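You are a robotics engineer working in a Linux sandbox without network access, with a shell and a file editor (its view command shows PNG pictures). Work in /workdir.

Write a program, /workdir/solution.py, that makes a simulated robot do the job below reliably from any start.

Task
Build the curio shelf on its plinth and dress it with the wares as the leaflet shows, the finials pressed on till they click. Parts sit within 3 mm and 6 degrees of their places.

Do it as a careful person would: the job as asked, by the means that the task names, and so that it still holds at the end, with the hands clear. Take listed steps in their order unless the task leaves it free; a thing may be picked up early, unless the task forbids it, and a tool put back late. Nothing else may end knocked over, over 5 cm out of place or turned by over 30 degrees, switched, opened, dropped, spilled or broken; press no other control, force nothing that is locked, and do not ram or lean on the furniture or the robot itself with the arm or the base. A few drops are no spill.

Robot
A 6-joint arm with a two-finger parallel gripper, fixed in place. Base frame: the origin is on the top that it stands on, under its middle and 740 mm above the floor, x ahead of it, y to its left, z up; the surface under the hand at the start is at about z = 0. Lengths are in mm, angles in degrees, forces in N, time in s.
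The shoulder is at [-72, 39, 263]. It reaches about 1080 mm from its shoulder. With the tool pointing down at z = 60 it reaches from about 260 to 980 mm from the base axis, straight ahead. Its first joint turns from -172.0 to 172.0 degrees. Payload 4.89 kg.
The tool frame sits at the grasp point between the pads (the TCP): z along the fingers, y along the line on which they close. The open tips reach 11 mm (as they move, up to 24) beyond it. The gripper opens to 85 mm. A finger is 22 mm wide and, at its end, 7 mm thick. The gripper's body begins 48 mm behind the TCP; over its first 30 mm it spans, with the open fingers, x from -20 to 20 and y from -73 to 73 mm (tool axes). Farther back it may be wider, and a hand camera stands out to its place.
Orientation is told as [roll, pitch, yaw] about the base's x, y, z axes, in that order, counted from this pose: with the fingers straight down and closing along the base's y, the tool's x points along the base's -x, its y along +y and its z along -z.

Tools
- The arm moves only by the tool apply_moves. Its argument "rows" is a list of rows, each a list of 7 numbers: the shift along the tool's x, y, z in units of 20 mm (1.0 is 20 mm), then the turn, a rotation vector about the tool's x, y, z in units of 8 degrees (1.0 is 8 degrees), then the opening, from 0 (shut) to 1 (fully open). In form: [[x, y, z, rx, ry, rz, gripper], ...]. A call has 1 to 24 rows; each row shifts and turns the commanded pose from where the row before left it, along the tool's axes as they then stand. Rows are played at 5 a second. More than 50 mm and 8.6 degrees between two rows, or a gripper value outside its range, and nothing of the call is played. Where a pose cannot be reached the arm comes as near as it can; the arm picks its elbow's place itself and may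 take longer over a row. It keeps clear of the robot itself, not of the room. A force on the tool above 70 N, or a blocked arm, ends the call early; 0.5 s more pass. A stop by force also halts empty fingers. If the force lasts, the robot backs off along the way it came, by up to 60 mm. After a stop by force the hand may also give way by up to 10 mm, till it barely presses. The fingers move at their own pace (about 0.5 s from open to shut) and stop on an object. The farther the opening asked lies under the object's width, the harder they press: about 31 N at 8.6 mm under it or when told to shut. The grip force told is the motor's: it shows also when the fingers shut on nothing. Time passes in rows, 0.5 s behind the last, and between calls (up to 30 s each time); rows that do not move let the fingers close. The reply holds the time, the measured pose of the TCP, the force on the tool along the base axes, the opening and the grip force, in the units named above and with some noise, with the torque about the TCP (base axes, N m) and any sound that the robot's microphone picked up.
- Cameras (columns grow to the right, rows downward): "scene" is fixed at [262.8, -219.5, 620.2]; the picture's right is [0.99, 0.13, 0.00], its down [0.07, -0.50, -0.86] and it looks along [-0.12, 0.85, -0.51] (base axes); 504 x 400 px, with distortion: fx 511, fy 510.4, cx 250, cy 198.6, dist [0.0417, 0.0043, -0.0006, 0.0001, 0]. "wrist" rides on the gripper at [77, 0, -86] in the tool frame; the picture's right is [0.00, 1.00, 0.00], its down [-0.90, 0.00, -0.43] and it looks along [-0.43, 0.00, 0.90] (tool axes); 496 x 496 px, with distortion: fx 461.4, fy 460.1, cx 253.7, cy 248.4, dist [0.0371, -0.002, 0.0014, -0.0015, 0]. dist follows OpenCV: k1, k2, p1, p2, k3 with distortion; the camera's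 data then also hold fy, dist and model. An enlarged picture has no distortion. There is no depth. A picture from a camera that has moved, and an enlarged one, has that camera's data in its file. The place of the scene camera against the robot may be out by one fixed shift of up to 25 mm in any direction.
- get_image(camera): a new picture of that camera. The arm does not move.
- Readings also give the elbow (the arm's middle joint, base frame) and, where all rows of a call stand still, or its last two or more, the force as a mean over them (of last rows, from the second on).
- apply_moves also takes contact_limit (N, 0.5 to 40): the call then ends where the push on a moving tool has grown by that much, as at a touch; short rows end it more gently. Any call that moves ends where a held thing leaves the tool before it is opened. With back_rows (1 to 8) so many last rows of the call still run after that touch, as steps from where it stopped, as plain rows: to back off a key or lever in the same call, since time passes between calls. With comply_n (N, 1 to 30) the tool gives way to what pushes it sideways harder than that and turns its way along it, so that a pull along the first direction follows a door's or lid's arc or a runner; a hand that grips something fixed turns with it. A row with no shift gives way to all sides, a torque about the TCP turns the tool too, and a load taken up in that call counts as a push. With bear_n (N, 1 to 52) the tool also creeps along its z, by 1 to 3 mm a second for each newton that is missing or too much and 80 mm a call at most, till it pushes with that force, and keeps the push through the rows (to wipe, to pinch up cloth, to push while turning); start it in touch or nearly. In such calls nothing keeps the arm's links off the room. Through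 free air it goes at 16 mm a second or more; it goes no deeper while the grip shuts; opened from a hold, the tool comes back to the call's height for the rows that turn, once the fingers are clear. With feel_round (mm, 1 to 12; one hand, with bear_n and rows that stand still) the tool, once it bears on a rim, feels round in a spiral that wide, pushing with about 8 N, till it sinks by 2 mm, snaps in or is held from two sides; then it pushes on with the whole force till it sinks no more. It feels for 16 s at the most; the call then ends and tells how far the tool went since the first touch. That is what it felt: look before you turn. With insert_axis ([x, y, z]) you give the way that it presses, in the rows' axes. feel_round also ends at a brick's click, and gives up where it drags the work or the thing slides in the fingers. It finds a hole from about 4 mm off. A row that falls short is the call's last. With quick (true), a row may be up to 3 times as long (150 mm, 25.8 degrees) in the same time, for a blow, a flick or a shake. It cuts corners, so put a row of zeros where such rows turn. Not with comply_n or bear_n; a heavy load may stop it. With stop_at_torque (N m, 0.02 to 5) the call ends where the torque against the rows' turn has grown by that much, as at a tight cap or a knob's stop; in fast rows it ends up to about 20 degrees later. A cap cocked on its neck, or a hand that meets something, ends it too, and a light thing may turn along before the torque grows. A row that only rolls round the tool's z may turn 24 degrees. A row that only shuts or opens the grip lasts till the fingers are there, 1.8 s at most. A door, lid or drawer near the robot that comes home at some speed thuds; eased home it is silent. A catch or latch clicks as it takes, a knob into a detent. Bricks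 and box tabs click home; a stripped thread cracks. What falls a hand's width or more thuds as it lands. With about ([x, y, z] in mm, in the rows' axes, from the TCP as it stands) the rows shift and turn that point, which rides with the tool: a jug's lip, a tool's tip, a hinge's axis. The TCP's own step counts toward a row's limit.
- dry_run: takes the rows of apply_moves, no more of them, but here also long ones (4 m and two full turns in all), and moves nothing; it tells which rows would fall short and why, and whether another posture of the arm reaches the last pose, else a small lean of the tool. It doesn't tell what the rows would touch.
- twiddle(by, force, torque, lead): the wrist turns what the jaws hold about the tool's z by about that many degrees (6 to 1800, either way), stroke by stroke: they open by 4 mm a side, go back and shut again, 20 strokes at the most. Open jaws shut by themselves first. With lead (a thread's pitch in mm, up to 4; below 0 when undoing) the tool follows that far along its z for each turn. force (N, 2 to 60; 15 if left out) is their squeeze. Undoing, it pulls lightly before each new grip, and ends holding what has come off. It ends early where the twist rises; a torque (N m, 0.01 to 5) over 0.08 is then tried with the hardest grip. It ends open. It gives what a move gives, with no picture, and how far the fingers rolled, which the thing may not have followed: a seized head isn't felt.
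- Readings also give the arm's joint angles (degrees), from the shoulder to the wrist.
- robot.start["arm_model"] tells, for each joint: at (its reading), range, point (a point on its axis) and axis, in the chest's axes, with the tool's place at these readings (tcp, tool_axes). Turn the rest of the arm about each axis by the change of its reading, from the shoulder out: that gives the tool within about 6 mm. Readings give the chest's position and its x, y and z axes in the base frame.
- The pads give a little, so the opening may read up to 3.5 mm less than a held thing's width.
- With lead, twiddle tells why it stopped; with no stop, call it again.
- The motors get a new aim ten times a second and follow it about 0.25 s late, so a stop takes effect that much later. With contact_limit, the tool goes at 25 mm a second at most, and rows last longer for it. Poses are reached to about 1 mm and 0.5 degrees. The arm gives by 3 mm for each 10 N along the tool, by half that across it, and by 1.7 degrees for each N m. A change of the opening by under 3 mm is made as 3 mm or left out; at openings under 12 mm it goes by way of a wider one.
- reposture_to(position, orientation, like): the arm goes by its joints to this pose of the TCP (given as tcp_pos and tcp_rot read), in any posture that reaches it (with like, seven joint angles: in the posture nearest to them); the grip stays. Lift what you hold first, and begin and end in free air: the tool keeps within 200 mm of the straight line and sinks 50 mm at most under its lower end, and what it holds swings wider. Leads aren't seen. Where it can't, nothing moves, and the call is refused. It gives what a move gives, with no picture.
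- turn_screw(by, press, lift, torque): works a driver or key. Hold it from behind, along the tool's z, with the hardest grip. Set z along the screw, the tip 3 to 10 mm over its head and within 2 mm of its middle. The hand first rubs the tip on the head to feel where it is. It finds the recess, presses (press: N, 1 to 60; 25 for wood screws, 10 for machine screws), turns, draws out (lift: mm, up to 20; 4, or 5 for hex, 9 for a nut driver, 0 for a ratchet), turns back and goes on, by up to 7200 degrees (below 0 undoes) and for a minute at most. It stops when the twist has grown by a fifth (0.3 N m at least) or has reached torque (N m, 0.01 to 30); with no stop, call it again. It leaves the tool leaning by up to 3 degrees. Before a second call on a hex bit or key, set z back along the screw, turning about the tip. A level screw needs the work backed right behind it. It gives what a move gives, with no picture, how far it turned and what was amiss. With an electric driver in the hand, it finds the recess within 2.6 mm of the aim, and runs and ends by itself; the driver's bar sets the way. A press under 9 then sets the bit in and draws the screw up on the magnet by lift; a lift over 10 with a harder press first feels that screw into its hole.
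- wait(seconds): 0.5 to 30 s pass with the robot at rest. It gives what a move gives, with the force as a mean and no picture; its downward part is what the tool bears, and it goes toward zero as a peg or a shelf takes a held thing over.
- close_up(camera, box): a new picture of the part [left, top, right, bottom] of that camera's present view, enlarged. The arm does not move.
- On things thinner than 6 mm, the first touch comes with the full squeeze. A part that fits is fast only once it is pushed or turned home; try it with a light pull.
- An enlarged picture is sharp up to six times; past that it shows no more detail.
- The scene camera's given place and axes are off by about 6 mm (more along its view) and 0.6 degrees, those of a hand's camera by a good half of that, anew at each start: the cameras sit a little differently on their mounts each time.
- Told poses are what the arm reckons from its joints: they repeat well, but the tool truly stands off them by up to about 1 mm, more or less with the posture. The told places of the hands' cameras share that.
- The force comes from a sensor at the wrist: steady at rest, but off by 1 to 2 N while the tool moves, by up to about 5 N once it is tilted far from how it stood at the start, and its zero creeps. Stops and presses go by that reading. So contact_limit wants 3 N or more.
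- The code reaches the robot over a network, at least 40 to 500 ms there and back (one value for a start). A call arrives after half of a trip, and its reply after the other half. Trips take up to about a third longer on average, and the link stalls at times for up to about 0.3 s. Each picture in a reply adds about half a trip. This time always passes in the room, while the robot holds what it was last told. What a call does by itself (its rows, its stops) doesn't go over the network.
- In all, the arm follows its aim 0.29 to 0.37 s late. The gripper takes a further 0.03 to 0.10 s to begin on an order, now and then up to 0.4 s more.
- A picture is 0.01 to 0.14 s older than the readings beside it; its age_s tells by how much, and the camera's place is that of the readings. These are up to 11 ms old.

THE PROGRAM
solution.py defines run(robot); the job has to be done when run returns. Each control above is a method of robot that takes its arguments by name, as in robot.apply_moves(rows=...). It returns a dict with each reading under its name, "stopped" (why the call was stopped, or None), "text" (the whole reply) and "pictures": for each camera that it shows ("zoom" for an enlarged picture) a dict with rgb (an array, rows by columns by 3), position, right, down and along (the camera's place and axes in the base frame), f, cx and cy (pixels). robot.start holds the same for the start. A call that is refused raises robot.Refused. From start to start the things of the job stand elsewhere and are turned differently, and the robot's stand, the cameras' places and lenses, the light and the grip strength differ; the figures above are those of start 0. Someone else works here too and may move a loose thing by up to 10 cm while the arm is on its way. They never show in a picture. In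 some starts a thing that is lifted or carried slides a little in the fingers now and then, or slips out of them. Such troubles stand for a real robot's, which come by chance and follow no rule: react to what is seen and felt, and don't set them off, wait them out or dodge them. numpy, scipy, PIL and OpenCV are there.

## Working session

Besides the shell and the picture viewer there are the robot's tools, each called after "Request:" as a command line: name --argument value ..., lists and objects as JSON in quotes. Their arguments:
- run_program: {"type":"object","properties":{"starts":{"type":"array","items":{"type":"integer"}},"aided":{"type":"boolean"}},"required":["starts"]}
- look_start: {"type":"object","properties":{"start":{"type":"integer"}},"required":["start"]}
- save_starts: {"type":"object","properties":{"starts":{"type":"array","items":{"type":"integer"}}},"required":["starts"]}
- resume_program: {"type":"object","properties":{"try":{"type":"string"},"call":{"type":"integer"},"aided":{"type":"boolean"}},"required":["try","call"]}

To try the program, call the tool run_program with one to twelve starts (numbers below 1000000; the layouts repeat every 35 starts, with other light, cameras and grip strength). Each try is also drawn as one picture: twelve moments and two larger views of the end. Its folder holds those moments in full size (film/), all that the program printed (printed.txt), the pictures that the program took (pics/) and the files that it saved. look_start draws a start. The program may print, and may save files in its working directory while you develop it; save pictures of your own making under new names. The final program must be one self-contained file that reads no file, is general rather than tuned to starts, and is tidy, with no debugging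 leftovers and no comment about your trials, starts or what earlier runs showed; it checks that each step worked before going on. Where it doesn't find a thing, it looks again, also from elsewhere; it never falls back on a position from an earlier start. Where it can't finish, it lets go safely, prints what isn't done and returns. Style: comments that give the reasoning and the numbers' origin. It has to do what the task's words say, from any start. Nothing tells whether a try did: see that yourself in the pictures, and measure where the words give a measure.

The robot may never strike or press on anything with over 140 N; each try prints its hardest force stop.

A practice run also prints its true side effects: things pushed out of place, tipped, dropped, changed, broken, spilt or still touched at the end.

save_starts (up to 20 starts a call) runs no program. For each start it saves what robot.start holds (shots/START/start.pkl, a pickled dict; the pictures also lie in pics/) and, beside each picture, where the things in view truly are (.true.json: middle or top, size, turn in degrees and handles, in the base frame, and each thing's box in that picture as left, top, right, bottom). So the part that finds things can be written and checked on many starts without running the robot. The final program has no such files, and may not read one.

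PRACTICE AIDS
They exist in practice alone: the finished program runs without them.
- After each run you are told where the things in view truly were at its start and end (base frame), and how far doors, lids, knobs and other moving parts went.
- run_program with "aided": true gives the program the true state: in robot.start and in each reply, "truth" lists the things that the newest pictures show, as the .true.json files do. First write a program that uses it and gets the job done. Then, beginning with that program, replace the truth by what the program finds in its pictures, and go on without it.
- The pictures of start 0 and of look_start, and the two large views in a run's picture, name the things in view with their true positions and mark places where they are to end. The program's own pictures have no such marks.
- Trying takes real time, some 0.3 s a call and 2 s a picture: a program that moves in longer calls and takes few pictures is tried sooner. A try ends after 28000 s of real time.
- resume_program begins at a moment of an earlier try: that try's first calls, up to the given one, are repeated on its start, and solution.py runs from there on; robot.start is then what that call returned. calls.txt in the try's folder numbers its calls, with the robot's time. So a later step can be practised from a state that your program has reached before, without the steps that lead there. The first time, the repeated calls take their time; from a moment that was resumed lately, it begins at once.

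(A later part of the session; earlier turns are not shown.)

View /workdir/v/a.png

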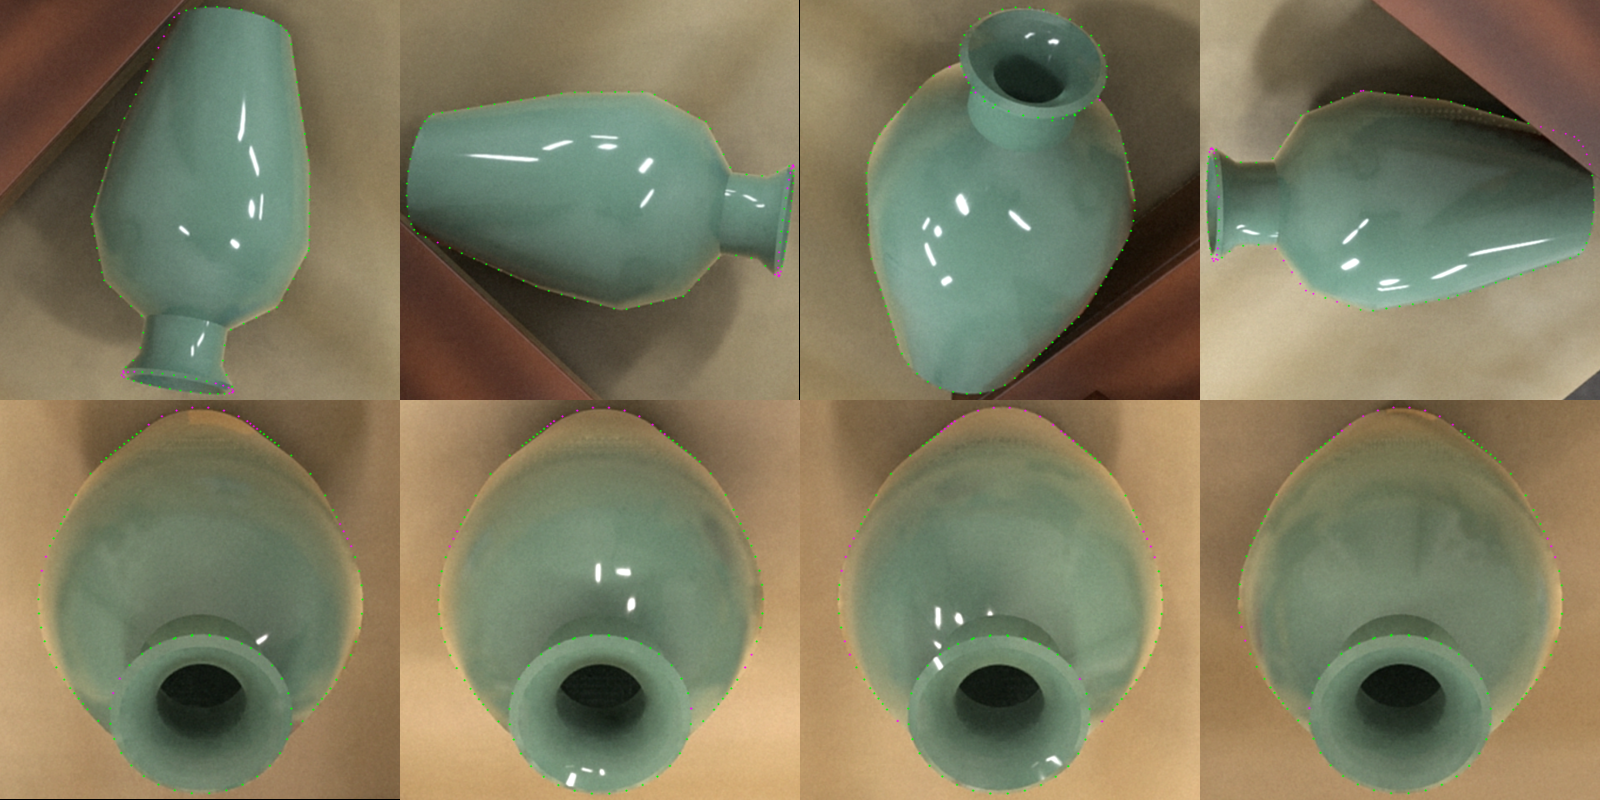

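```bash
cd /workdir/dev; wc -l *.py | tail -5; wc -l a_shapes.py b_vision.py c_arm.py d_world.py e_job.py; cat a_shapes.py
```

```text
    11 x6.py
    19 x7.py
    37 x8.py
    22 xdrop.py
  5558 total
   384 a_shapes.py
   577 b_vision.py
   275 c_arm.py
   544 d_world.py
   791 e_job.py
  2571 total
"""Builds the curio shelf on its plinth and dresses it, in the order of the leaflet.

The hand camera finds every part by fitting a model of its edges to pictures: on the table, in
the fingers and in its place. Lengths are in mm, angles in degrees, forces in N.
"""
import contextlib
import functools
import itertools
from collections import namedtuple

import cv2
import numpy as np
from numpy.linalg import inv as inverse
from scipy.linalg import eigh
from scipy.ndimage import distance_transform_edt
from scipy.spatial import ConvexHull
from scipy.spatial.distance import cdist
from scipy.spatial.transform import Rotation

# ------------------------------------------------------------------------------------------------
# Poses (4 x 4 matrices)
# ------------------------------------------------------------------------------------------------

X, Y, Z = np.eye(3)


def unit(v):
    return v / np.maximum(np.linalg.norm(v, axis=-1, keepdims=True), 1e-9)


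def cross(u, v):
    """As np.cross for two single vectors, and many times as fast."""
    return np.array([u[1] * v[2] - u[2] * v[1], u[2] * v[0] - u[0] * v[2],
                     u[0] * v[1] - u[1] * v[0]])


def pose(position=(0, 0, 0), axes=np.eye(3)):
    T = np.eye(4)
    T[:3, :3], T[:3, 3] = axes, position
    return T


def shift(x, y, z):
    return pose((x, y, z))


def turn(axis, degrees=1.0):
    """A turn about the origin by the rotation vector axis * degrees."""
    return pose(axes=cv2.Rodrigues(np.radians(np.asarray(axis, float) * degrees))[0])


def carry(T, points):
    return np.asarray(points, float) @ T[:3, :3].T + T[:3, 3]


def turn_vector(T):
    return Rotation.from_matrix(T[:3, :3]).as_rotvec(degrees=True)


def nudged(T, change):
    """T shifted by change[:3] and turned by change[3:], both along its own axes."""
    return T @ shift(*change[:3]) @ turn(change[3:])


def difference(A, B):
    """The change with which nudged(A, change) is B."""
    D = inverse(A) @ B
    return np.r_[D[:3, 3], turn_vector(D)]


def heading(v):
    return np.degrees(np.arctan2(v[1], v[0]))


def flat(T, z=0.0):
    """T set level, at height z."""
    return shift(T[0, 3], T[1, 3], z) @ turn(Z, heading(T[:3, 0]))


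def angle_between(u, v):
    return np.degrees(np.arccos(np.clip(unit(u) @ unit(v), -1, 1)))


def apart(A, B):
    return np.linalg.norm(A[:3, 3] - B[:3, 3])


def plan_distance(a, b):
    """How far two points lie apart, seen from above."""
    return np.hypot(*(a - b)[:2])


def inside(outline, point):
    """How far a point lies within an outline, seen from above."""
    return cv2.pointPolygonTest(outline.astype(np.float32), np.asarray(point)[:2].tolist(), True)


# ------------------------------------------------------------------------------------------------
# Shapes of the parts (sizes measured in close pictures of the kit)
# ------------------------------------------------------------------------------------------------

SMOOTH, CREASE, RIM = 0, 1, 2       # an edge shows only in outline / always / as the rim of a hole


def block(xs, ys, zs):
    return np.array(list(itertools.product(xs, ys, zs)), float)


def ring(radius, z, count=32):
    a = np.arange(count) * 2 * np.pi / count
    return np.column_stack([radius * np.cos(a), radius * np.sin(a), np.full(count, float(z))])


def turned(*profile):
    """A convex solid of revolution about z, from (radius, z) pairs."""
    return np.vstack([ring(r, z) for r, z in profile])


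def tube(*stations):
    """A chain of convex pieces along (x, z, radius) stations in the plane y = 0."""
    S = np.array(stations, float)
    along = unit(np.gradient(S[:, :2], axis=0))
    rings = [np.array([x, 0, z]) + ring(r, 0, 12)[:, :2] @ np.array([[-dz, 0, dx], [0, 1, 0]])
             for (x, z, r), (dx, dz) in zip(S, along)]
    return [np.vstack(pair) for pair in zip(rings, rings[1:])]


def surface_points(solid, spacing):
    """Points all over a convex solid's faces, about spacing mm apart."""
    points = [solid]
    for a, b, c in solid[ConvexHull(solid).simplices]:
        count = int(max(map(np.linalg.norm, (b - a, c - a, c - b))) * 1.5 / spacing) + 2
        s, t = np.mgrid[0:1:count * 1j, 0:1:count * 1j].reshape(2, -1, 1)
        points.append((a + s * (b - a) + t * (c - a))[(s + t)[:, 0] < 1.001])
    points = np.vstack(points)
    return points[np.unique((points / spacing).round(), axis=0, return_index=True)[1]]


class Shape:
    """A union of convex solids, with the rims of its holes given as (polygon, face normal).

    It keeps points along all edges, about 3 mm apart, which are what is fitted to pictures.
    """

    def __init__(self, colour, solids, rims=()):
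        self.colour, self.solids, self.rims = colour, solids, list(rims)
        self.round = all(np.allclose(s.mean(0)[:2], 0) and len(s) % 32 == 0 for s in solids)
        hulls = [ConvexHull(s) for s in solids]
        self.planes = [np.unique(h.equations.round(5), axis=0) for h in hulls]
        self.corners = np.vstack(solids)
        self.low, self.high = self.corners.min(0), self.corners.max(0)
        self.middle = (self.low + self.high) / 2
        self.radius = np.linalg.norm(self.corners - self.middle, axis=1).max()

        rows = []
        for index, hull in enumerate(hulls):
            own = np.vstack([self._edge_points(*edge) for edge in self._hull_edges(hull)])
            others = self.planes[:index] + self.planes[index + 1:]
            rows.append(own[self.depth(own[:, :3], others) < -0.05])    # seams are no edges
        for polygon, normal in self.rims:
            for a, b in zip(polygon, np.roll(polygon, -1, axis=0)):
                away = unit((a + b) / 2 - polygon.mean(0))
                rows.append(self._edge_points(a, b, normal, normal, away, RIM))
        rows = np.vstack(rows)
        self.point, self.step, self.face1, self.face2, self.inward = np.split(rows[:, :15], 5, 1)
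        self.kind = rows[:, 15].astype(int)

        # Points well inside, for colour checks.
        inside = np.random.default_rng(0).uniform(self.low, self.high, (4000, 3))
        self.core = inside[self.depth(inside) > 1.5][:150]

    def skin(self):
        return np.vstack([surface_points(solid, 8) for solid in self.solids])

    @staticmethod
    def _hull_edges(hull):
        for i, (corners, neighbours) in enumerate(zip(hull.simplices, hull.neighbors)):
            for opposite, j in enumerate(neighbours):
                n1, n2 = hull.equations[i, :3], hull.equations[j, :3]
                if i < j and n1 @ n2 < 0.9999:
                    a, b = hull.points[np.delete(corners, opposite)]
                    # Faces under 55 degrees apart (chamfers) are shaded too much alike to show.
                    yield a, b, n1, n2, -unit(n1 + n2), CREASE if n1 @ n2 < 0.57 else SMOOTH

    @staticmethod
    def _edge_points(a, b, face1, face2, inward, kind):
        count = max(1, round(np.linalg.norm(b - a) / 3))
        points = a + (np.arange(count)[:, None] + 0.5) / count * (b - a)
        rest = np.r_[(b - a) / count, face1, face2, inward, kind]
        return np.column_stack([points, np.tile(rest, (count, 1))])

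    def depth(self, points, planes=None):
        """How far points lie inside the shape; negative outside."""
        depth = np.full(len(points), -np.inf)
        for p in self.planes if planes is None else planes:
            depth = np.maximum(depth, -(p[:, :3] @ points.T + p[:, 3:]).max(0))
        return depth

    def edges_towards(self, eye):
        """Indices of the edge points that show from the eye, and a flag for each on the outline."""
        to_eye = unit(eye - self.point)
        facing1, facing2 = (to_eye * self.face1).sum(1), (to_eye * self.face2).sum(1)
        outline = (facing1 > 0) != (facing2 > 0)
        inner = (self.kind != SMOOTH) & (np.minimum(facing1, facing2) > 0.04)
        index = np.flatnonzero(outline | inner)
        return index[~self.hides(self.point[index], eye, -0.2)], outline

    def hides(self, points, eye, grow):
        """Which points the shape, grown by so many mm, hides from the eye."""
        hidden = np.zeros(len(points), bool)
        rays = eye - points
        t = np.clip(((self.middle - points) * rays).sum(1) / (rays ** 2).sum(1), 0, 1)
        near = np.linalg.norm(points + t[:, None] * rays - self.middle, axis=1) < self.radius + 5
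        if near.any():
            for p in self.planes:
                height = points[near] @ p[:, :3].T + p[:, 3] - grow
                rate = rays[near] @ p[:, :3].T
                t = -height / np.where(np.abs(rate) < 1e-9, 1e-9, rate)
                enters = np.where(rate < -1e-9, t, 0).max(1)
                leaves = np.where(rate >= -1e-9, t, 1).min(1)
                hidden[near] |= np.maximum(enters, 0) < np.minimum(leaves, 1)
        return hidden


def joined(pieces):
    """One wooden shape from (shape, pose) pairs."""
    return Shape("wood", [carry(T, solid) for shape, T in pieces for solid in shape.solids],
                 [(carry(T, rim), T[:3, :3] @ normal)
                  for shape, T in pieces for rim, normal in shape.rims])


def slot(x, z, normal=Z):
    """The rim of an 8.8 x 28.8 mm slot: 0.4 mm of play round a tenon."""
    corners = [(-4.4, -14.4), (4.4, -14.4), (4.4, 14.4), (-4.4, 14.4)]
    return np.array([(x + dx, y, z) for dx, y in corners]), normal


def recess(x, z, radius):
    return ring(radius, z) + x * X, Z


def upright(height, windows, radius):
    """Origin in the middle of the lower shoulder; a chamfered 9 mm tenon at either end."""
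    def tenon(shoulder, way):
        return np.vstack([block((-4, 4), (-14, 14), (shoulder, shoulder + 7.5 * way)),
                          block((-2.5, 2.5), (-12.5, 12.5), (shoulder + 9 * way,))])
    rims = [(ring(radius, 0)[:, [2, 0, 1]] + (5 * side, 0, z), side * X)
            for z in windows for side in (-1, 1)]
    body = block((-5, 5), (-29, 29), (0, height))
    return Shape("wood", [body, tenon(0, -1), tenon(height, 1)], rims)


def board(length, slots, recess_x, recess_radius=17, extras=()):
    """Origin in the middle of the underside."""
    rims = [slot(x, 10) for x in slots] + [slot(x, 0, -Z) for x in slots]
    body = block((-length / 2, length / 2), (-29, 29), (0, 10))
    return Shape("wood", [body, *extras], rims + [recess(recess_x, 10, recess_radius)])


def cup(colour):
    bowl = turned((12.3, 0), (17.3, 4.2), (20.6, 9), (22.1, 15), (22.5, 24))
    lip = turned((22.5, 23.5), (24, 25.8), (23.6, 27.3), (22.5, 28))
    return Shape(colour, [bowl, lip], [(ring(20.8, 28), Z), (ring(12.3, 0), -Z)])


PIN_X = 90              # the top board's pins for the finials
PIN_HEIGHT = 8
RECESS_DEPTH = 2.5
LID_SEAT = 40.5           # the lid's foot above the teapot's
PLINTH = Shape("wood", [block((-145, 145), (-42, 42), (1.3, 22))],
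               [slot(x, 22) for x in (-120, 0, 120)] + [recess(x, 22, 17) for x in (-60, 62)])
NAME_PLATE = block(np.arange(-18, 19, 4), (-42,), (8, 11, 14))      # on the front, at -y
SHORT, MEDIUM = upright(40, [20], 12), upright(60, [30], 18.5)
TALL, TALLEST = upright(90, [25, 65], 16), upright(110, [30.7, 79.3], 16.2)
LONG_BOARD = board(180, (-72, -44, 48, 72), 4)
SHORT_BOARD = board(130, (-49, -21, 47), 15)
TOP_BOARD = board(224, (-72, 72), 0, 22.5, [solid * (side, 1, 1) for side in (-1, 1) for solid in (
    np.vstack([block((102.5, 112), (-29, 29), (10,)), block((109, 112), (-29, 29), (18,))]),
    turned((3, 10), (3, 9 + PIN_HEIGHT), (2, 10 + PIN_HEIGHT)) + PIN_X * X)])
RED_CUP, WHITE_CUP, BLUE_CUP = cup("red"), cup("white"), cup("blue")
VASE = Shape("celadon", [
    turned((13.2, 0), (20.2, 25), (24, 48.4), (21.6, 56), (18.2, 63), (9.3, 68)),
    turned((8.7, 66), (8.7, 76.5)), turned((8.7, 76.5), (11.8, 81))])
TEAPOT = Shape("wood", [
    turned((19.8, 0), (26.3, 6), (30.7, 15), (31.9, 23), (30.7, 32), (27, 41), (21.6, 46.5)),
    *tube((-26.6, 38.7, 5.5), (-36, 43, 4.8), (-43.7, 41.3, 4.3), (-47.7, 33.6, 4),
          (-46.6, 24.2, 3.9), (-40.6, 16.5, 4), (-30.2, 13.1, 5.2)),
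    *tube((26.4, 26.8, 13.7), (27.9, 33.3, 11.5), (31.7, 41.4, 7), (35.6, 47.5, 3.6))],
    [(ring(15, 46.5), Z), (ring(17.7, 48.6), Z)])
LID = Shape("wood", [
    turned((13.6, 0), (13.6, 6)), turned((16.7, 6), (17.2, 7.5), (16.7, 9.2), (10, 12), (3, 14)),
    turned((2.7, 14), (4.4, 18), (4.9, 21), (4.2, 25), (1.5, 27))])
FINIAL = Shape("brass", [
    turned((7.5, 0), (7.5, 9), (4.8, 11.7)),
    turned((4.8, 11.7), (7.3, 15.8), (7.5, 18), (4.1, 22), (1, 23))],
    [(ring(3.2, 0), -Z)])
LEAFLET = Shape("print", [np.vstack([block((-210, 210), (0, 183), (0,)),      # it leans back
                                     block((-210, 210), (143,), (270,))])])
LEAFLET_FOOT = Shape("print", [block((-210, 210), (0, 40), (0, 4))])

# The rack holds the uprights 32 mm apart, in this order, with their shoulders 18 mm up.
RACK_ORDER = (TALLEST, TALL, MEDIUM, SHORT, MEDIUM, SHORT)
RACK_PLACES = [shift(32 * i - 80, 0, 18) for i in range(6)]
RACK = Shape("pine", [block((-96, 96), (-33, 33), (0, 18))])
FULL_RACK = joined(list(zip(RACK_ORDER, RACK_PLACES)))



BOARDS = (LONG_BOARD, SHORT_BOARD, TOP_BOARD)
UPRIGHTS = (SHORT, MEDIUM, TALL, TALLEST)
CUPS = (RED_CUP, WHITE_CUP, BLUE_CUP)


def lowest(shape, T):
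    return carry(T, shape.corners)[:, 2].min()


def resting(shape, axis, degrees):
    """The pose of a shape that lies on the table over the origin, tipped over so far."""
    T = turn(axis, degrees) @ shift(*-shape.middle)
    return shift(0, 0, -lowest(shape, T)) @ T


def tilts(shape):
    """The tilt at which a fallen part comes to lie, and one from which it rolls upright by itself.

    Both follow from its outline and its middle of weight.
    """
    return ((90, 0) if shape in (*UPRIGHTS, FINIAL) else (81, 0) if shape is VASE
            else (128, 45) if shape is LID else (180, 96) if shape in CUPS else (180, 76))


def levelled(shape, T):
    """T set quite level, and down on the table, if it is so within the errors of measuring."""
    axis = max(T[:3, :3].T[2 if shape.round else 0:], key=lambda v: abs(v[2]))
    axis, middle = axis * np.sign(axis[2]), pose(carry(T, shape.middle))
    if angle_between(axis, Z) < np.degrees((3 if shape in CUPS else 1.5) / shape.radius):
        T = middle @ turn(unit(cross(axis, Z)), angle_between(axis, Z)) @ inverse(middle) @ T
    height = lowest(shape, T)
    return shift(0, 0, -height) @ T if height < 2 else T


def usual_rest(shape):
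    """How a part is laid out with the kit."""
    return resting(shape, Y, 90) if shape is FINIAL else np.eye(4)


def tilt_of(shape, T):
    """The axis, in the shape's frame, about which it is tipped over at pose T, and the angle."""
    axis = cross(T[2, :3], Z)
    if not shape.round or np.linalg.norm(axis) < 0.05:
        axis = Y if axis[1] >= 0 else -Y
    return unit(axis), angle_between(T[2, :3], Z)


def right_way_up(shape, T):
    """An upright is the same either way up: the end that lies higher counts as its top."""
    middle = pose(shape.middle)
    return T @ middle @ turn(Y, 180) @ inverse(middle) if shape in UPRIGHTS and T[2, 2] < 0 else T


def is_upright(T):
    return T[2, 2] > 0.95


def is_spun(shape, T):
    """Whether the shape at pose T looks the same however it is turned about the vertical."""
    return shape.round and abs(T[2, 2]) > 0.95


def like_poses(shape, T):
    """The poses in which the shape looks just as it does at T."""
    step = 20 if shape.round else 180 if shape in UPRIGHTS or shape is TOP_BOARD else 360
    return [T @ turn(Z, yaw) for yaw in range(0, 360, step)]


def nearest_like(shape, T, near):
    """Of the poses in which the shape looks as it does at T, the one turned least from near."""
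    if shape.round:
        axis = unit(cross(near[:3, 2], T[:3, 2]))
        return pose(T[:3, 3], (turn(axis, angle_between(near[:3, 2], T[:3, 2])) @ near)[:3, :3])
    return min(like_poses(shape, T), key=lambda U: np.linalg.norm(difference(near, U)[3:]))
```

```bash
cd /workdir/dev; sed -n 1,520p e_job.py
```

```text
# ------------------------------------------------------------------------------------------------
# Ways to hold the parts
# ------------------------------------------------------------------------------------------------

# hold: the hand's pose in the part's frame; width: of the part between the pads; gap: of the open
# fingers; cost: what is given away next to a plain grip from above, counted in degrees of lean.
Grip = namedtuple("Grip", "cost width gap hold")

FINGER_ROOM = 16        # the fingers open this much wider than the part, half of it in tight spots
LEANS = (0, 12, -12, 24, -24, 36, -36, 45, -45, 52, -52)


def pinches(shape, T):
    """Where a part at pose T can be pinched: where it is widest, above its middle of weight.

    Each is a cost, a point and the line between the pads (in the part's frame), the part's width
    there, and how far up the pads the point should lie.
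    """
    if shape in BOARDS:
        end = shape.high[0] - 13
        return [(0.7 * abs(x), (x, 0, 5), Y, 58, 8) for x in (0, 20, -20, 40, -40, end, -end)]
    if shape in UPRIGHTS:
        top = shape.high[2] - 22
        # One that has fallen may also be taken farther down, or by its faces.
        return [(0, (0, 0, top), Y, 58, 19)] + ([] if T[2, 2] > 0.995 else (
            [(15, (0, 0, z), Y, 58, 19) for z in (top + 10, shape.middle[2], 13)]
            + [(15, (0, y, top + 3), X, 10, 8) for y in (-19, 0, 19)]))
    if shape is TEAPOT:
        return [(0.3 * abs(a), (0, 0, 24), carry(turn(Z, a), Y), 63, 17)
                for a in (0, 18, -18, 35, -35)]
    standing, fallen = (((25.8, 48, 19), (19, 46.5, 19)) if shape in CUPS else
                        ((47.5, 47, 18),) * 2 if shape is VASE else
                        ((21, 10, 6), (7.5, 34, 8)) if shape is LID else ((12, 15, 8), (17, 15, 8)))
    height, width, inset = standing if is_upright(T) else fallen
    if is_spun(shape, T):
        return [(0, height * Z, across, width, inset) for across in ring(1, 0, 18)[:9]]
    level = unit(cross(T[2, :3], Z))
    found = [(0, height * Z, level, width, inset)]
    if shape is FINIAL:     # also end to end, or askew: the pads then turn it their way
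        found += [(cost, shape.middle, carry(turn(T[2, :3], a), level), width, 6)
                  for cost, a, width in ((20, 90, 23), (40, 28, 15), (40, -28, 15))]
    return found


def squared(shape, T, tool):
    """The pose of a part at T once the pads have shut on it."""
    if shape is not FINIAL or is_upright(T):
        return T
    middle, askew = pose(carry(T, shape.middle)), heading(T[:3, 2]) - heading(tool[:3, 1])
    return middle @ turn(Z, 45 - (askew + 45) % 90) @ inverse(middle) @ T


def grips(shape, T):
    """The grips from above on a part at pose T."""
    # The fingertips keep 1.5 mm above the table, or above the lid's dome.
    floor = max(0, lowest(shape, T)) + (13.5 if shape is LID and is_upright(T) else 1.5)
    # A flat part that leans has no table right under it; to lay it down takes a shallower grip.
    depths = (1,) if shape.round or np.abs(T[2, :3]).max() > 0.9998 else (1, 0.4, 0.1)
    # A ware that has fallen may lie close to something; it can be taken off the pads' middle too.
    asides = (0, 7, -7) if shape.round and abs(T[2, 2] - usual_rest(shape)[2, 2]) > 0.02 else (0,)
    for pinch, depth, off in itertools.product(pinches(shape, T), depths, asides):
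        cost, point, across, width, inset = pinch
        cost += 20 * (1 - depth) + 3 * abs(off)
        point, across, inset = carry(T, point), T[:3, :3] @ across, depth * inset
        for side, lean in itertools.product((1, -1), LEANS if abs(across[2]) < 0.72 else ()):
            x = unit(cross(side * across, -Z))
            steepest = pose(point, np.column_stack([x, side * across, cross(x, side * across)]))
            # Where that is too low, the point is taken nearer to the pad's lowest corner.
            sin, cos = np.sin(np.radians(lean)), np.cos(np.radians(lean))
            share = min(1, (point[2] - floor) / (inset * cos + 11 * abs(sin)))
            aside = np.clip(11 * (1 - share) * np.sign(lean) + off, -11, 11)
            tool = steepest @ turn(Y, lean) @ shift(aside, 0, share * inset - finger_reach(width))
            for extra, gap in ((0, width + FINGER_ROOM), (15, width + FINGER_ROOM // 2)):
                if clearance(hand_skin(round(gap)), [(shape, inverse(tool) @ T)], 1) > 0.5:
                    yield Grip(cost + extra, width, round(gap), inverse(T) @ tool)


def upper_face(T):
    """The normal of that face of a flat part at pose T which looks up most."""
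    return max(np.vstack([T[:3, :3].T, -T[:3, :3].T]), key=lambda normal: normal[2])


def fingertips_at(point, yaw, lean):
    """The hand's pose that has the lowest edge of the shut fingers, 22 mm wide, at a point."""
    return hand_pose(point, yaw, lean) @ shift(11 * np.sign(lean), 0, -finger_reach(0))


def touches(shape, T):
    """Poses in which the shut fingertips rest on a flat part at pose T, the plainest first."""
    body = carry(T, shape.solids[0])
    face = body[np.argsort(body @ upper_face(T))[4:]]
    middle = face.mean(0)
    points = {tuple((0.4 * (a + b) + 0.2 * middle).round(1)) for a in face for b in face}
    tools = [fingertips_at(point, yaw, lean)
             for point in points for yaw in range(0, 360, 30) for lean in LEANS[:9]]
    return sorted(tools, key=lambda U: awkwardness(U) + 0.2 * np.linalg.norm(U[:3, 3] - middle))


def pushes(shape, T, way):
    """Yields poses of the shut fingers behind a part at pose T, each with its gap to the part."""
    skin, middle = carry(T, shape.skin), carry(T, shape.middle)
    behind = middle - way * (((middle - skin) @ way).max() + 8)
    # Low down a push tips nothing over; higher up the fingers can stand over plinth or rack.
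    heights = [z for z in (3, 0.45 * skin[:, 2].max(), 26) if 3 <= z < skin[:, 2].max() - 3]
    tools = [fingertips_at((*behind[:2], z), heading(way) + yaw, lean)
             for z in heights for yaw in range(0, 360, 45) for lean in LEANS[:9]]
    for tool in sorted(tools, key=lambda U: awkwardness(U) + U[2, 3]):
        for back in range(0, 40, 4):
            U = shift(*-back * way) @ tool
            coming_down = np.vstack([carry(raised(U, h), hand_skin(0)) for h in (0, 12, 24)])
            if clearance(coming_down, [(shape, T)], 6) > 4:
                yield U, back + 8
                break


def lean_of(tool):
    return np.degrees(np.arccos(max(-1, min(-tool[2, 2], 1))))


def awkwardness(tool):
    """Least roll at the wrist keeps the camera on the robot's side, and the moves short."""
    return lean_of(tool) / 2 + 3 * abs(posture(tool)[5])


def drawn_back(tool, shape, T):
    """The pose from which to go for a grip: the fingertips 25 mm clear of the part, 55 at least."""
    top = -carry(inverse(tool) @ T, shape.corners)[:, 2].min()
    return tool @ shift(0, 0, -np.clip(top + 45, 55, 85))


def entry_depth(shape):
    """How far above its seat a part first meets what guides it in."""
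    return (9 if shape in BOARDS + UPRIGHTS else PIN_HEIGHT if shape is FINIAL
            else 8.5 if shape is LID else RECESS_DEPTH)


# ------------------------------------------------------------------------------------------------
# The job
# ------------------------------------------------------------------------------------------------

ATTEMPTS = 10           # for each part, the moves that only turn it or put it aside included


class Job(Bench):
    """Plans, takes and places the parts, one after another."""

    def __init__(self, arm):
        super().__init__(arm)
        self.taken = None   # the grip last taken
        self.tried = []     # the hand's poses in the grips taken so far on the present part
        self.shoved = []    # and for each push or draw: its kind, where the part lay, and which way

    # ---- Planning

    def grip_room(self, part, grip, T):
        """The least room for the hand at a grip on the part at pose T, and going in and out."""
        tool = T @ grip.hold
        shut = carry(tool, hand_skin(round(grip.width)))
        if min(shut[:, 2].min(), carry(tool, hand_skin(grip.gap))[:, 2].min()) < 0.5:
            return -np.inf
        poses = [tool, *line(tool, drawn_back(tool, part.shape, T), 25), raised(tool, 30)]
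        slack = min(arm_at(U)[1] for U in poses)
        if slack < 3:
            return -np.inf
        obstacles = self.obstacles(part)
        # Nor may the fingers catch a neighbour as they shut.
        return min(slack - 1, hand_clearance(poses, grip.gap, obstacles),
                   clearance(shut, obstacles, 9) + 1)

    def grip_has_ways(self, part, grip, T):
        """Whether the hand can come and go at a grip on the part at pose T, with and without it."""
        tool, obstacles = T @ grip.hold, self.obstacles(part)
        load = carry(inverse(grip.hold), part.shape.skin)
        return (self.has_way(raised(tool, 30), grip.width, load, obstacles) and self.has_way(
            drawn_back(tool, part.shape, T), grip.gap, NO_LOAD, obstacles + [(part.shape, T)]))

    def best_move(self, part, start, goals, steepest=55, accept=lambda goal: True):
        """The best grip that takes the part from start to one of the goals, and that goal; or None.

        A start of None stands for the grip in which the part is held now.
        """
        choice = ([self.taken._replace(cost=0, hold=inverse(self.grip))] if start is None
                  else list(grips(part.shape, start)))
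        places = [*goals, start]

        @functools.cache
        def drawback(g, p):
            """What a tight or hidden place adds to the cost."""
            room = self.grip_room(part, choice[g], places[p])
            return np.inf if room < 2 else 2 * max(0, 9 - room) + 40 * (
                1 - self.sight(part, places[p], places[p] @ choice[g].hold))

        @functools.cache
        def has_ways(g, p):
            return self.grip_has_ways(part, choice[g], places[p])

        options = []
        for g, grip in enumerate(choice):
            cost = grip.cost
            if start is not None:
                tool = start @ grip.hold
                tries = sum(np.linalg.norm(difference(T, tool)) < 22 for T in self.tried)
                cost += awkwardness(tool) + 40 * tries if tries < 3 else np.inf
            options += [(cost + awkwardness(goal @ grip.hold), g, p) for p, goal in enumerate(goals)
                        if lean_of(goal @ grip.hold) < steepest]
        best, least_cost = None, np.inf
        for cost, g, p in sorted(options):
            ends = [p] if start is None else [-1, p]
            for end in ends:
                cost += drawback(g, end) if cost < least_cost else 0
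            if cost < least_cost and all(has_ways(g, end) for end in ends) and accept(goals[p]):
                best, least_cost = (choice[g], goals[p]), cost
        return best

    def move_home(self, part, start):
        # A finial is pressed on along the fingers, so it has to be stood up first.
        steepest = 30 if part.shape is FINIAL else 55
        return self.best_move(part, start, like_poses(part.shape, self.seat(part)), steepest)

    def parking(self, part, rest):
        """Lists of poses in which the part could be put down so, the better lists first."""
        if part.shape in UPRIGHTS and is_upright(rest):     # a tenon is too thin to stand on
            return [like_poses(part.shape, part.stand)]
        obstacles = self.obstacles(part)
        return [[T for T in (shift(*spot) @ turn(Z, yaw) @ rest for yaw in range(0, 360, 30))
                 if clearance(carry(T, part.shape.skin), obstacles) > 10]
                for spot in self.free_spots(part)]

    def move_aside(self, part, start, turns=1):
        """A move to a free spot from where the part can go home, or be stood up first; or None."""
        shape = part.shape
        (axis, tilt), (lying, rolling) = tilt_of(shape, start), tilts(shape)
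        ways = [np.eye(4)] if turns or tilt > 5 else []
        # The hand can turn a part by about 100 degrees next to the table; it rolls the rest itself.
        if rolling and tilt > 55:
            axes = (ring(1, 0, 9) if is_spun(shape, start)
                    else [axis, -axis] if tilt > 170 else [axis])
            ways += [resting(shape, a, min(tilt, rolling)) for a in axes]
        if turns and tilt > 5:
            ways += [resting(shape, axis, lying)]
        known = {}

        def leads_on(goal):
            if 5 < tilt_of(shape, goal)[1] < rolling + 1:
                return True
            key = tuple(goal[:3, 3 if is_spun(shape, goal) else slice(None)].round(1).flat)
            if key not in known:
                with self.imagining(self.ahead_of(part)):
                    known[key] = self.move_home(part, goal) or self.move_aside(part, goal, 0)
            return known[key]
        for goals in (goals for rest in ways for goals in self.parking(part, rest)):
            move = self.best_move(part, start, goals, accept=leads_on)
            if move:
                return move
        return None

    @contextlib.contextmanager
    def imagining(self, placed=(), gone=()):
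        """Plans as if some parts were in their places already, and others out of the way."""
        before = [(p, p.pose, p.done) for p in (*placed, *gone)]
        for p in placed:
            p.pose, p.done = self.plinth.pose @ p.place, True
        for p in gone:
            p.pose = None
        yield
        for p, T, done in before:
            p.pose, p.done = T, done

    def ahead_of(self, part):
        return [p for p in self.parts[:self.parts.index(part)] if not p.done]

    def best_room(self, part, T):
        """The most room that any grip has on the part at pose T; 5 mm are as good as more."""
        most = 0
        for grip in grips(part.shape, T):
            room = min(5, self.grip_room(part, grip, T))
            if room > max(most, 2) and self.grip_has_ways(part, grip, T):
                most = room
                if most == 5:
                    break
        return most

    def best_slide(self, part, margin=0):
        """How to draw or push a part to where it can be taken, with a margin round it; or None."""
        shape, obstacles = part.shape, self.obstacles(part)
        if part not in self.loose():
            return None

        def has_room(poses):
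            return min(arm_at(T)[1] for T in poses) > 4 and hand_clearance(poses, 0, obstacles) > 3

        def has_path(T, by):
            ends = [raised(U, 30) for U in (T, shift(*by) @ T)]
            return (has_room([T]) and has_room(line(T, shift(*by) @ T, 15) + ends)
                    and all(self.has_way(U, 0, NO_LOAD, obstacles) for U in ends))

        def has_failed(kind, way):
            return any(kind == k and apart(T, part.pose) < 15 and way @ w > 0.8
                       for k, T, w in self.shoved)

        on_top = [T for T in (touches(shape, part.pose) if shape in BOARDS + UPRIGHTS else ())
                  if has_room([T, raised(T, 30)])
                  and clearance(carry(T, hand_skin(0)), [(shape, part.pose)]) > -1]
        skin = carry(part.pose, shape.skin)
        least = min(clearance(skin, obstacles), 6) - 1
        ways = carry(turn(Z, heading(part.pose[:3, 0])), ring(1, 0, 16))
        for length, way in itertools.product((25, 45, 70, 100, 140, 190), ways):
            by = length * way
            goal = shift(*by) @ part.pose
            if (inside(self.outline, goal[:3, 3]) > 40
                    and (not margin or clearance(skin + by, obstacles) >= margin)
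                    and all(clearance(skin + s, obstacles) > least for s in np.linspace(0, by, 20))
                    and self.best_room(part, goal) == 5):
                # Fingertips that are drawn down a slope slip.
                if way @ upper_face(part.pose) < 0.12 and not has_failed(self.draw, way):
                    for T in on_top:
                        if has_path(T, by):
                            return functools.partial(self.draw, part, T, by)
                for T, slack in () if has_failed(self.push, way) else pushes(shape, part.pose, way):
                    if has_path(T, by + slack * way):
                        return functools.partial(self.push, part, T, by + slack * way, goal)
        return None

    def blockers(self, part):
        """The one or two loose neighbours without which the part could be taken or slid."""
        skin = carry(part.pose, part.shape.skin)
        near = sorted((p for p in self.loose() if p is not part),
                      key=lambda p: cdist(skin, carry(p.pose, p.shape.skin)).min())[:3]
        for gone in itertools.chain(*(itertools.combinations(near, count) for count in (1, 2))):
            with self.imagining(gone=gone):
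                freed = self.best_room(part, part.pose) or self.best_slide(part)
            if freed:
                return gone
        return ()

    def next_step(self, part):
        """What is to be done for the part now, as a function to call; or None."""
        if self.ahead_of(part):
            # The outstretched arm lies low, so the shelf may come to cut it off from a far part.
            with self.imagining(self.ahead_of(part)):
                later = self.best_room(part, part.pose)
            if later == 5 or later and later > self.best_room(part, part.pose) - 1:
                return None
        elif move := self.move_home(part, part.pose):
            return functools.partial(self.bring, part, *move, self.put_home)
        if move := self.move_aside(part, part.pose):
            return functools.partial(self.bring, part, *move, self.put_aside)
        room = self.best_room(part, part.pose)
        if room < 5 or not self.ahead_of(part):
            # Where a grip has room and still leads nowhere, the part has to get out into the open.
            if slide := self.best_slide(part, 0 if room < 5 else 40):
                return slide
        for other in () if room else self.blockers(part):
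            if move := self.move_aside(other, other.pose):
                return functools.partial(self.bring, other, *move, self.put_aside)
        return None

    # ---- Keeping track

    def refit(self, part, view, least=GOOD_MERIT):
        """Updates the pose of a part at rest from a picture; False if it isn't there."""
        T, shape = part.pose, part.shape
        found = track(view, shape, T, lambda slide: on_level(
            T, 0.7, 0.3, 1.5 * slide, np.degrees(1.5 * slide / shape.radius)), self.things(part))
        dbg(' refit',part.name,difference(T,found.pose),*found[1:])
        if merit(found) > GOOD_MERIT:
            part.pose = nearest_like(shape, found.pose, T)
        return merit(found) > least or found.seen < 40

    def confirm(self, part, least):
        """Takes a new look at the part that the hand is going for: someone may have moved it."""
        if not self.refit(part, self.arm.look(part.shape, part.pose), least):
            part.lose()
            raise Trouble(f"the {part.name} isn't where it was")

    def see_held(self, view):
        """Updates how the held part sits in the fingers: it may have sagged or swung."""
        part, pads = self.held, view.tool @ shift(0, 0, 8)
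        T, farthest = view.tool @ self.grip, 50 if self.arm.gap < self.taken.width - 6 else 15
        rivals = [raised(pads @ turn(Y, swing) @ inverse(pads) @ T, -sag)
                  for sag in range(0, farthest, 7) for swing in (0, -12, 12) if sag or swing]
        found = track(view, part.shape, T,
                      lambda slide: in_fingers(part.shape, self.grip, 0.8 * slide),
                      self.things(part), rivals)
        dbg(' held',difference(T,found.pose),*found[1:])
        if found.seen < 15:
            return
        if found.support < 0.35:
            raise Trouble(f"the {part.name} doesn't show in the fingers as it should")
        self.grip = inverse(view.tool) @ found.pose

    def see_shelf(self, view):
        """Updates the pose of the plinth, and of all that stands on it, from its woodwork."""
        (wood, shape), T = self.woodwork(), self.plinth.pose
        found = track(view, shape, T, lambda slide: on_level(T, 0.5, 0.05, slide, 0.4 * slide),
                      self.things(*wood))
        dbg(' shelf',difference(T,found.pose),*found[1:])
        if found.seen < 150:        # a board in the hand can hide nearly all of it
            return
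        if found.support < 0.55:    # in its place it scores over 0.7
            self.shelf_lost = True
            raise Trouble("the shelf isn't where it was")
        self.move_shelf(found.pose)

    def seat(self, part, view=None):
        """The pose at which the part belongs, on what bears it as the picture shows that."""
        if view:
            self.see_shelf(view)
        bearers = [p for p in self.parts if p.done and p.place[2, 3] < part.place[2, 3]
                   and p.shape in (*BOARDS, TEAPOT)]
        if part.shape in BOARDS or not bearers:
            return self.plinth.pose @ part.place
        bearer = bearers[-1]
        if view:
            found = fit([view], bearer.shape, bearer.pose, (1, 1, 0.4, 0.1, 0.1, 0.5),
                        self.things(bearer), 2)
            dbg(' bearer',difference(bearer.pose,found.pose),*found[1:])
            bearer.pose = found.pose if merit(found) > GOOD_MERIT else bearer.pose
        T = bearer.pose @ inverse(bearer.place) @ part.place
        return flat(T, T[2, 3])

    def look_round(self, part):
        """Makes sure that the part, and all that could have been put beside it, haven't moved."""
        if not self.face(carry(part.pose, part.shape.middle), 400):
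            return
        view = self.arm.look()
        for p in [p for p in self.loose() if apart(p.pose, part.pose) < 250]:
            if not self.refit(p, view):
                close = self.inspect(p, p.pose)
                if merit(close) > GOOD_MERIT:
                    p.pose = close.pose
                else:
                    p.lose()
        if apart(self.plinth.pose, part.pose) < 300 and self.upset([self.plinth], [view]):
            self.find_shelf()

    # ---- Taking

    def take(self, part, grip):
        arm, shape = self.arm, part.shape
        tool = part.pose @ grip.hold
        self.tried.append(tool)
        arm.opening = grip.gap
        self.travel(drawn_back(tool, shape, part.pose), [tool, raised(tool, 30)])
        self.confirm(part, GOOD_MERIT)
        tool = part.pose @ grip.hold
        back = drawn_back(tool, shape, part.pose)
        self.follow(line(arm.aim, back, 10) + line(back, tool @ shift(0, 0, -45), 15))
        if self.move(tool, 4, contact_limit=5):
            raise Trouble(f"the fingers met something on their way to the {part.name}")
        self.confirm(part, 0.1)     # the hand now shades the part, so a poor fit means little
        dbg(' at grip',difference(part.pose@grip.hold,arm.tool))
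        if apart(part.pose @ grip.hold, arm.tool) > 1.5:
            self.move(part.pose @ grip.hold, 2, contact_limit=5)
        arm.set_fingers(0)
        dbg(' gap',arm.gap,grip.width,arm.force)
        # The pads give by up to 3.5 mm.
        if not -5 < arm.gap - grip.width < 3:
            arm.set_fingers(grip.gap)
            raise Trouble(f"the fingers didn't close on the {part.name} as they should")
        self.held, self.taken, part.refound = part, grip, False
        self.grip = inverse(arm.tool) @ squared(shape, part.pose, arm.tool)
        if part.stand is not None and apart(part.pose, part.stand) < 10:
            part.stand = part.pose
        # Slowly while a tenon or a rim may still catch.
        out, clear = raised(arm.aim, 12), raised(arm.aim, 30)
        self.follow(line(arm.aim, out, 3) + line(out, clear, 9) + [clear])
        self.see_held(arm.look(shape, arm.tool @ self.grip))

    def reach_for(self, part, tool, by):
        """Brings the shut fingers to pose tool at the part, ready to go on by a shift."""
        touch = inverse(part.pose) @ tool
        height = max(30, carry(part.pose, part.shape.corners)[:, 2].max() - tool[2, 3])
        dbg('== slide',part.name,part.pose[:3,3],tool[:3,3],by,np.degrees(posture(tool)[3:]).round())
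        self.arm.opening = 0
        self.travel(raised(tool, height), [tool, shift(*by) @ tool])
        self.confirm(part, GOOD_MERIT)
        tool = part.pose @ touch
        if self.move(tool, 5, contact_limit=5):
            raise Trouble(f"the fingers met something on their way to the {part.name}")
        return tool

    def push(self, part, tool, by, goal):
        """Pushes a part along with the side of the fingers. It may turn or roll as it goes."""
        self.shoved.append((self.push, part.pose, unit(by)))
        tool = self.reach_for(part, tool, by)
        self.move(shift(*by) @ tool, 4, contact_limit=6)
        part.pose = goal
        self.move(pose(30 * Z - 4 * unit(by)) @ self.arm.aim, 5)
        part.lose()

    def draw(self, part, tool, by):
        """Draws a flat part along with the fingertips: rubber holds wood better than wood does."""
        arm, height = self.arm, 3
        self.shoved.append((self.draw, part.pose, unit(by)))
        tool = raised(self.reach_for(part, raised(tool, height), by), -height)
        rest = arm.force
        for T in [tool] * 5 + line(tool, shift(*by) @ tool, 5):
            push = arm.force - rest
            dbg('  slide',height,(arm.tool-tool)[:3,3],push)
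            height += np.clip(0.2 * (push[2] - 7), -2, 1)       # 7 N; the arm gives 0.3 mm for each
            if np.hypot(*push[:2]) > 10 or self.follow([raised(T, height)]):
                break
        part.pose = shift(*(arm.tool - tool)[:2, 3], 0) @ part.pose
        self.move(raised(arm.aim, 30 - height), 5)

    # ---- Placing

    def line_up(self, locate, height):
        """Brings the held part to height mm over the pose that locate(view) gives it.

        Returns the hand's pose that seats it. Part and seat are measured in the same picture,
        so the errors of camera and arm drop out.
        """
        for look in range(4):
            view = self.arm.look()
            self.see_held(view)
            now = view.tool @ self.grip
            seat = nearest_like(self.held.shape, locate(view), now)
            tool, miss = seat @ inverse(self.grip), difference(raised(seat, height), now)
```

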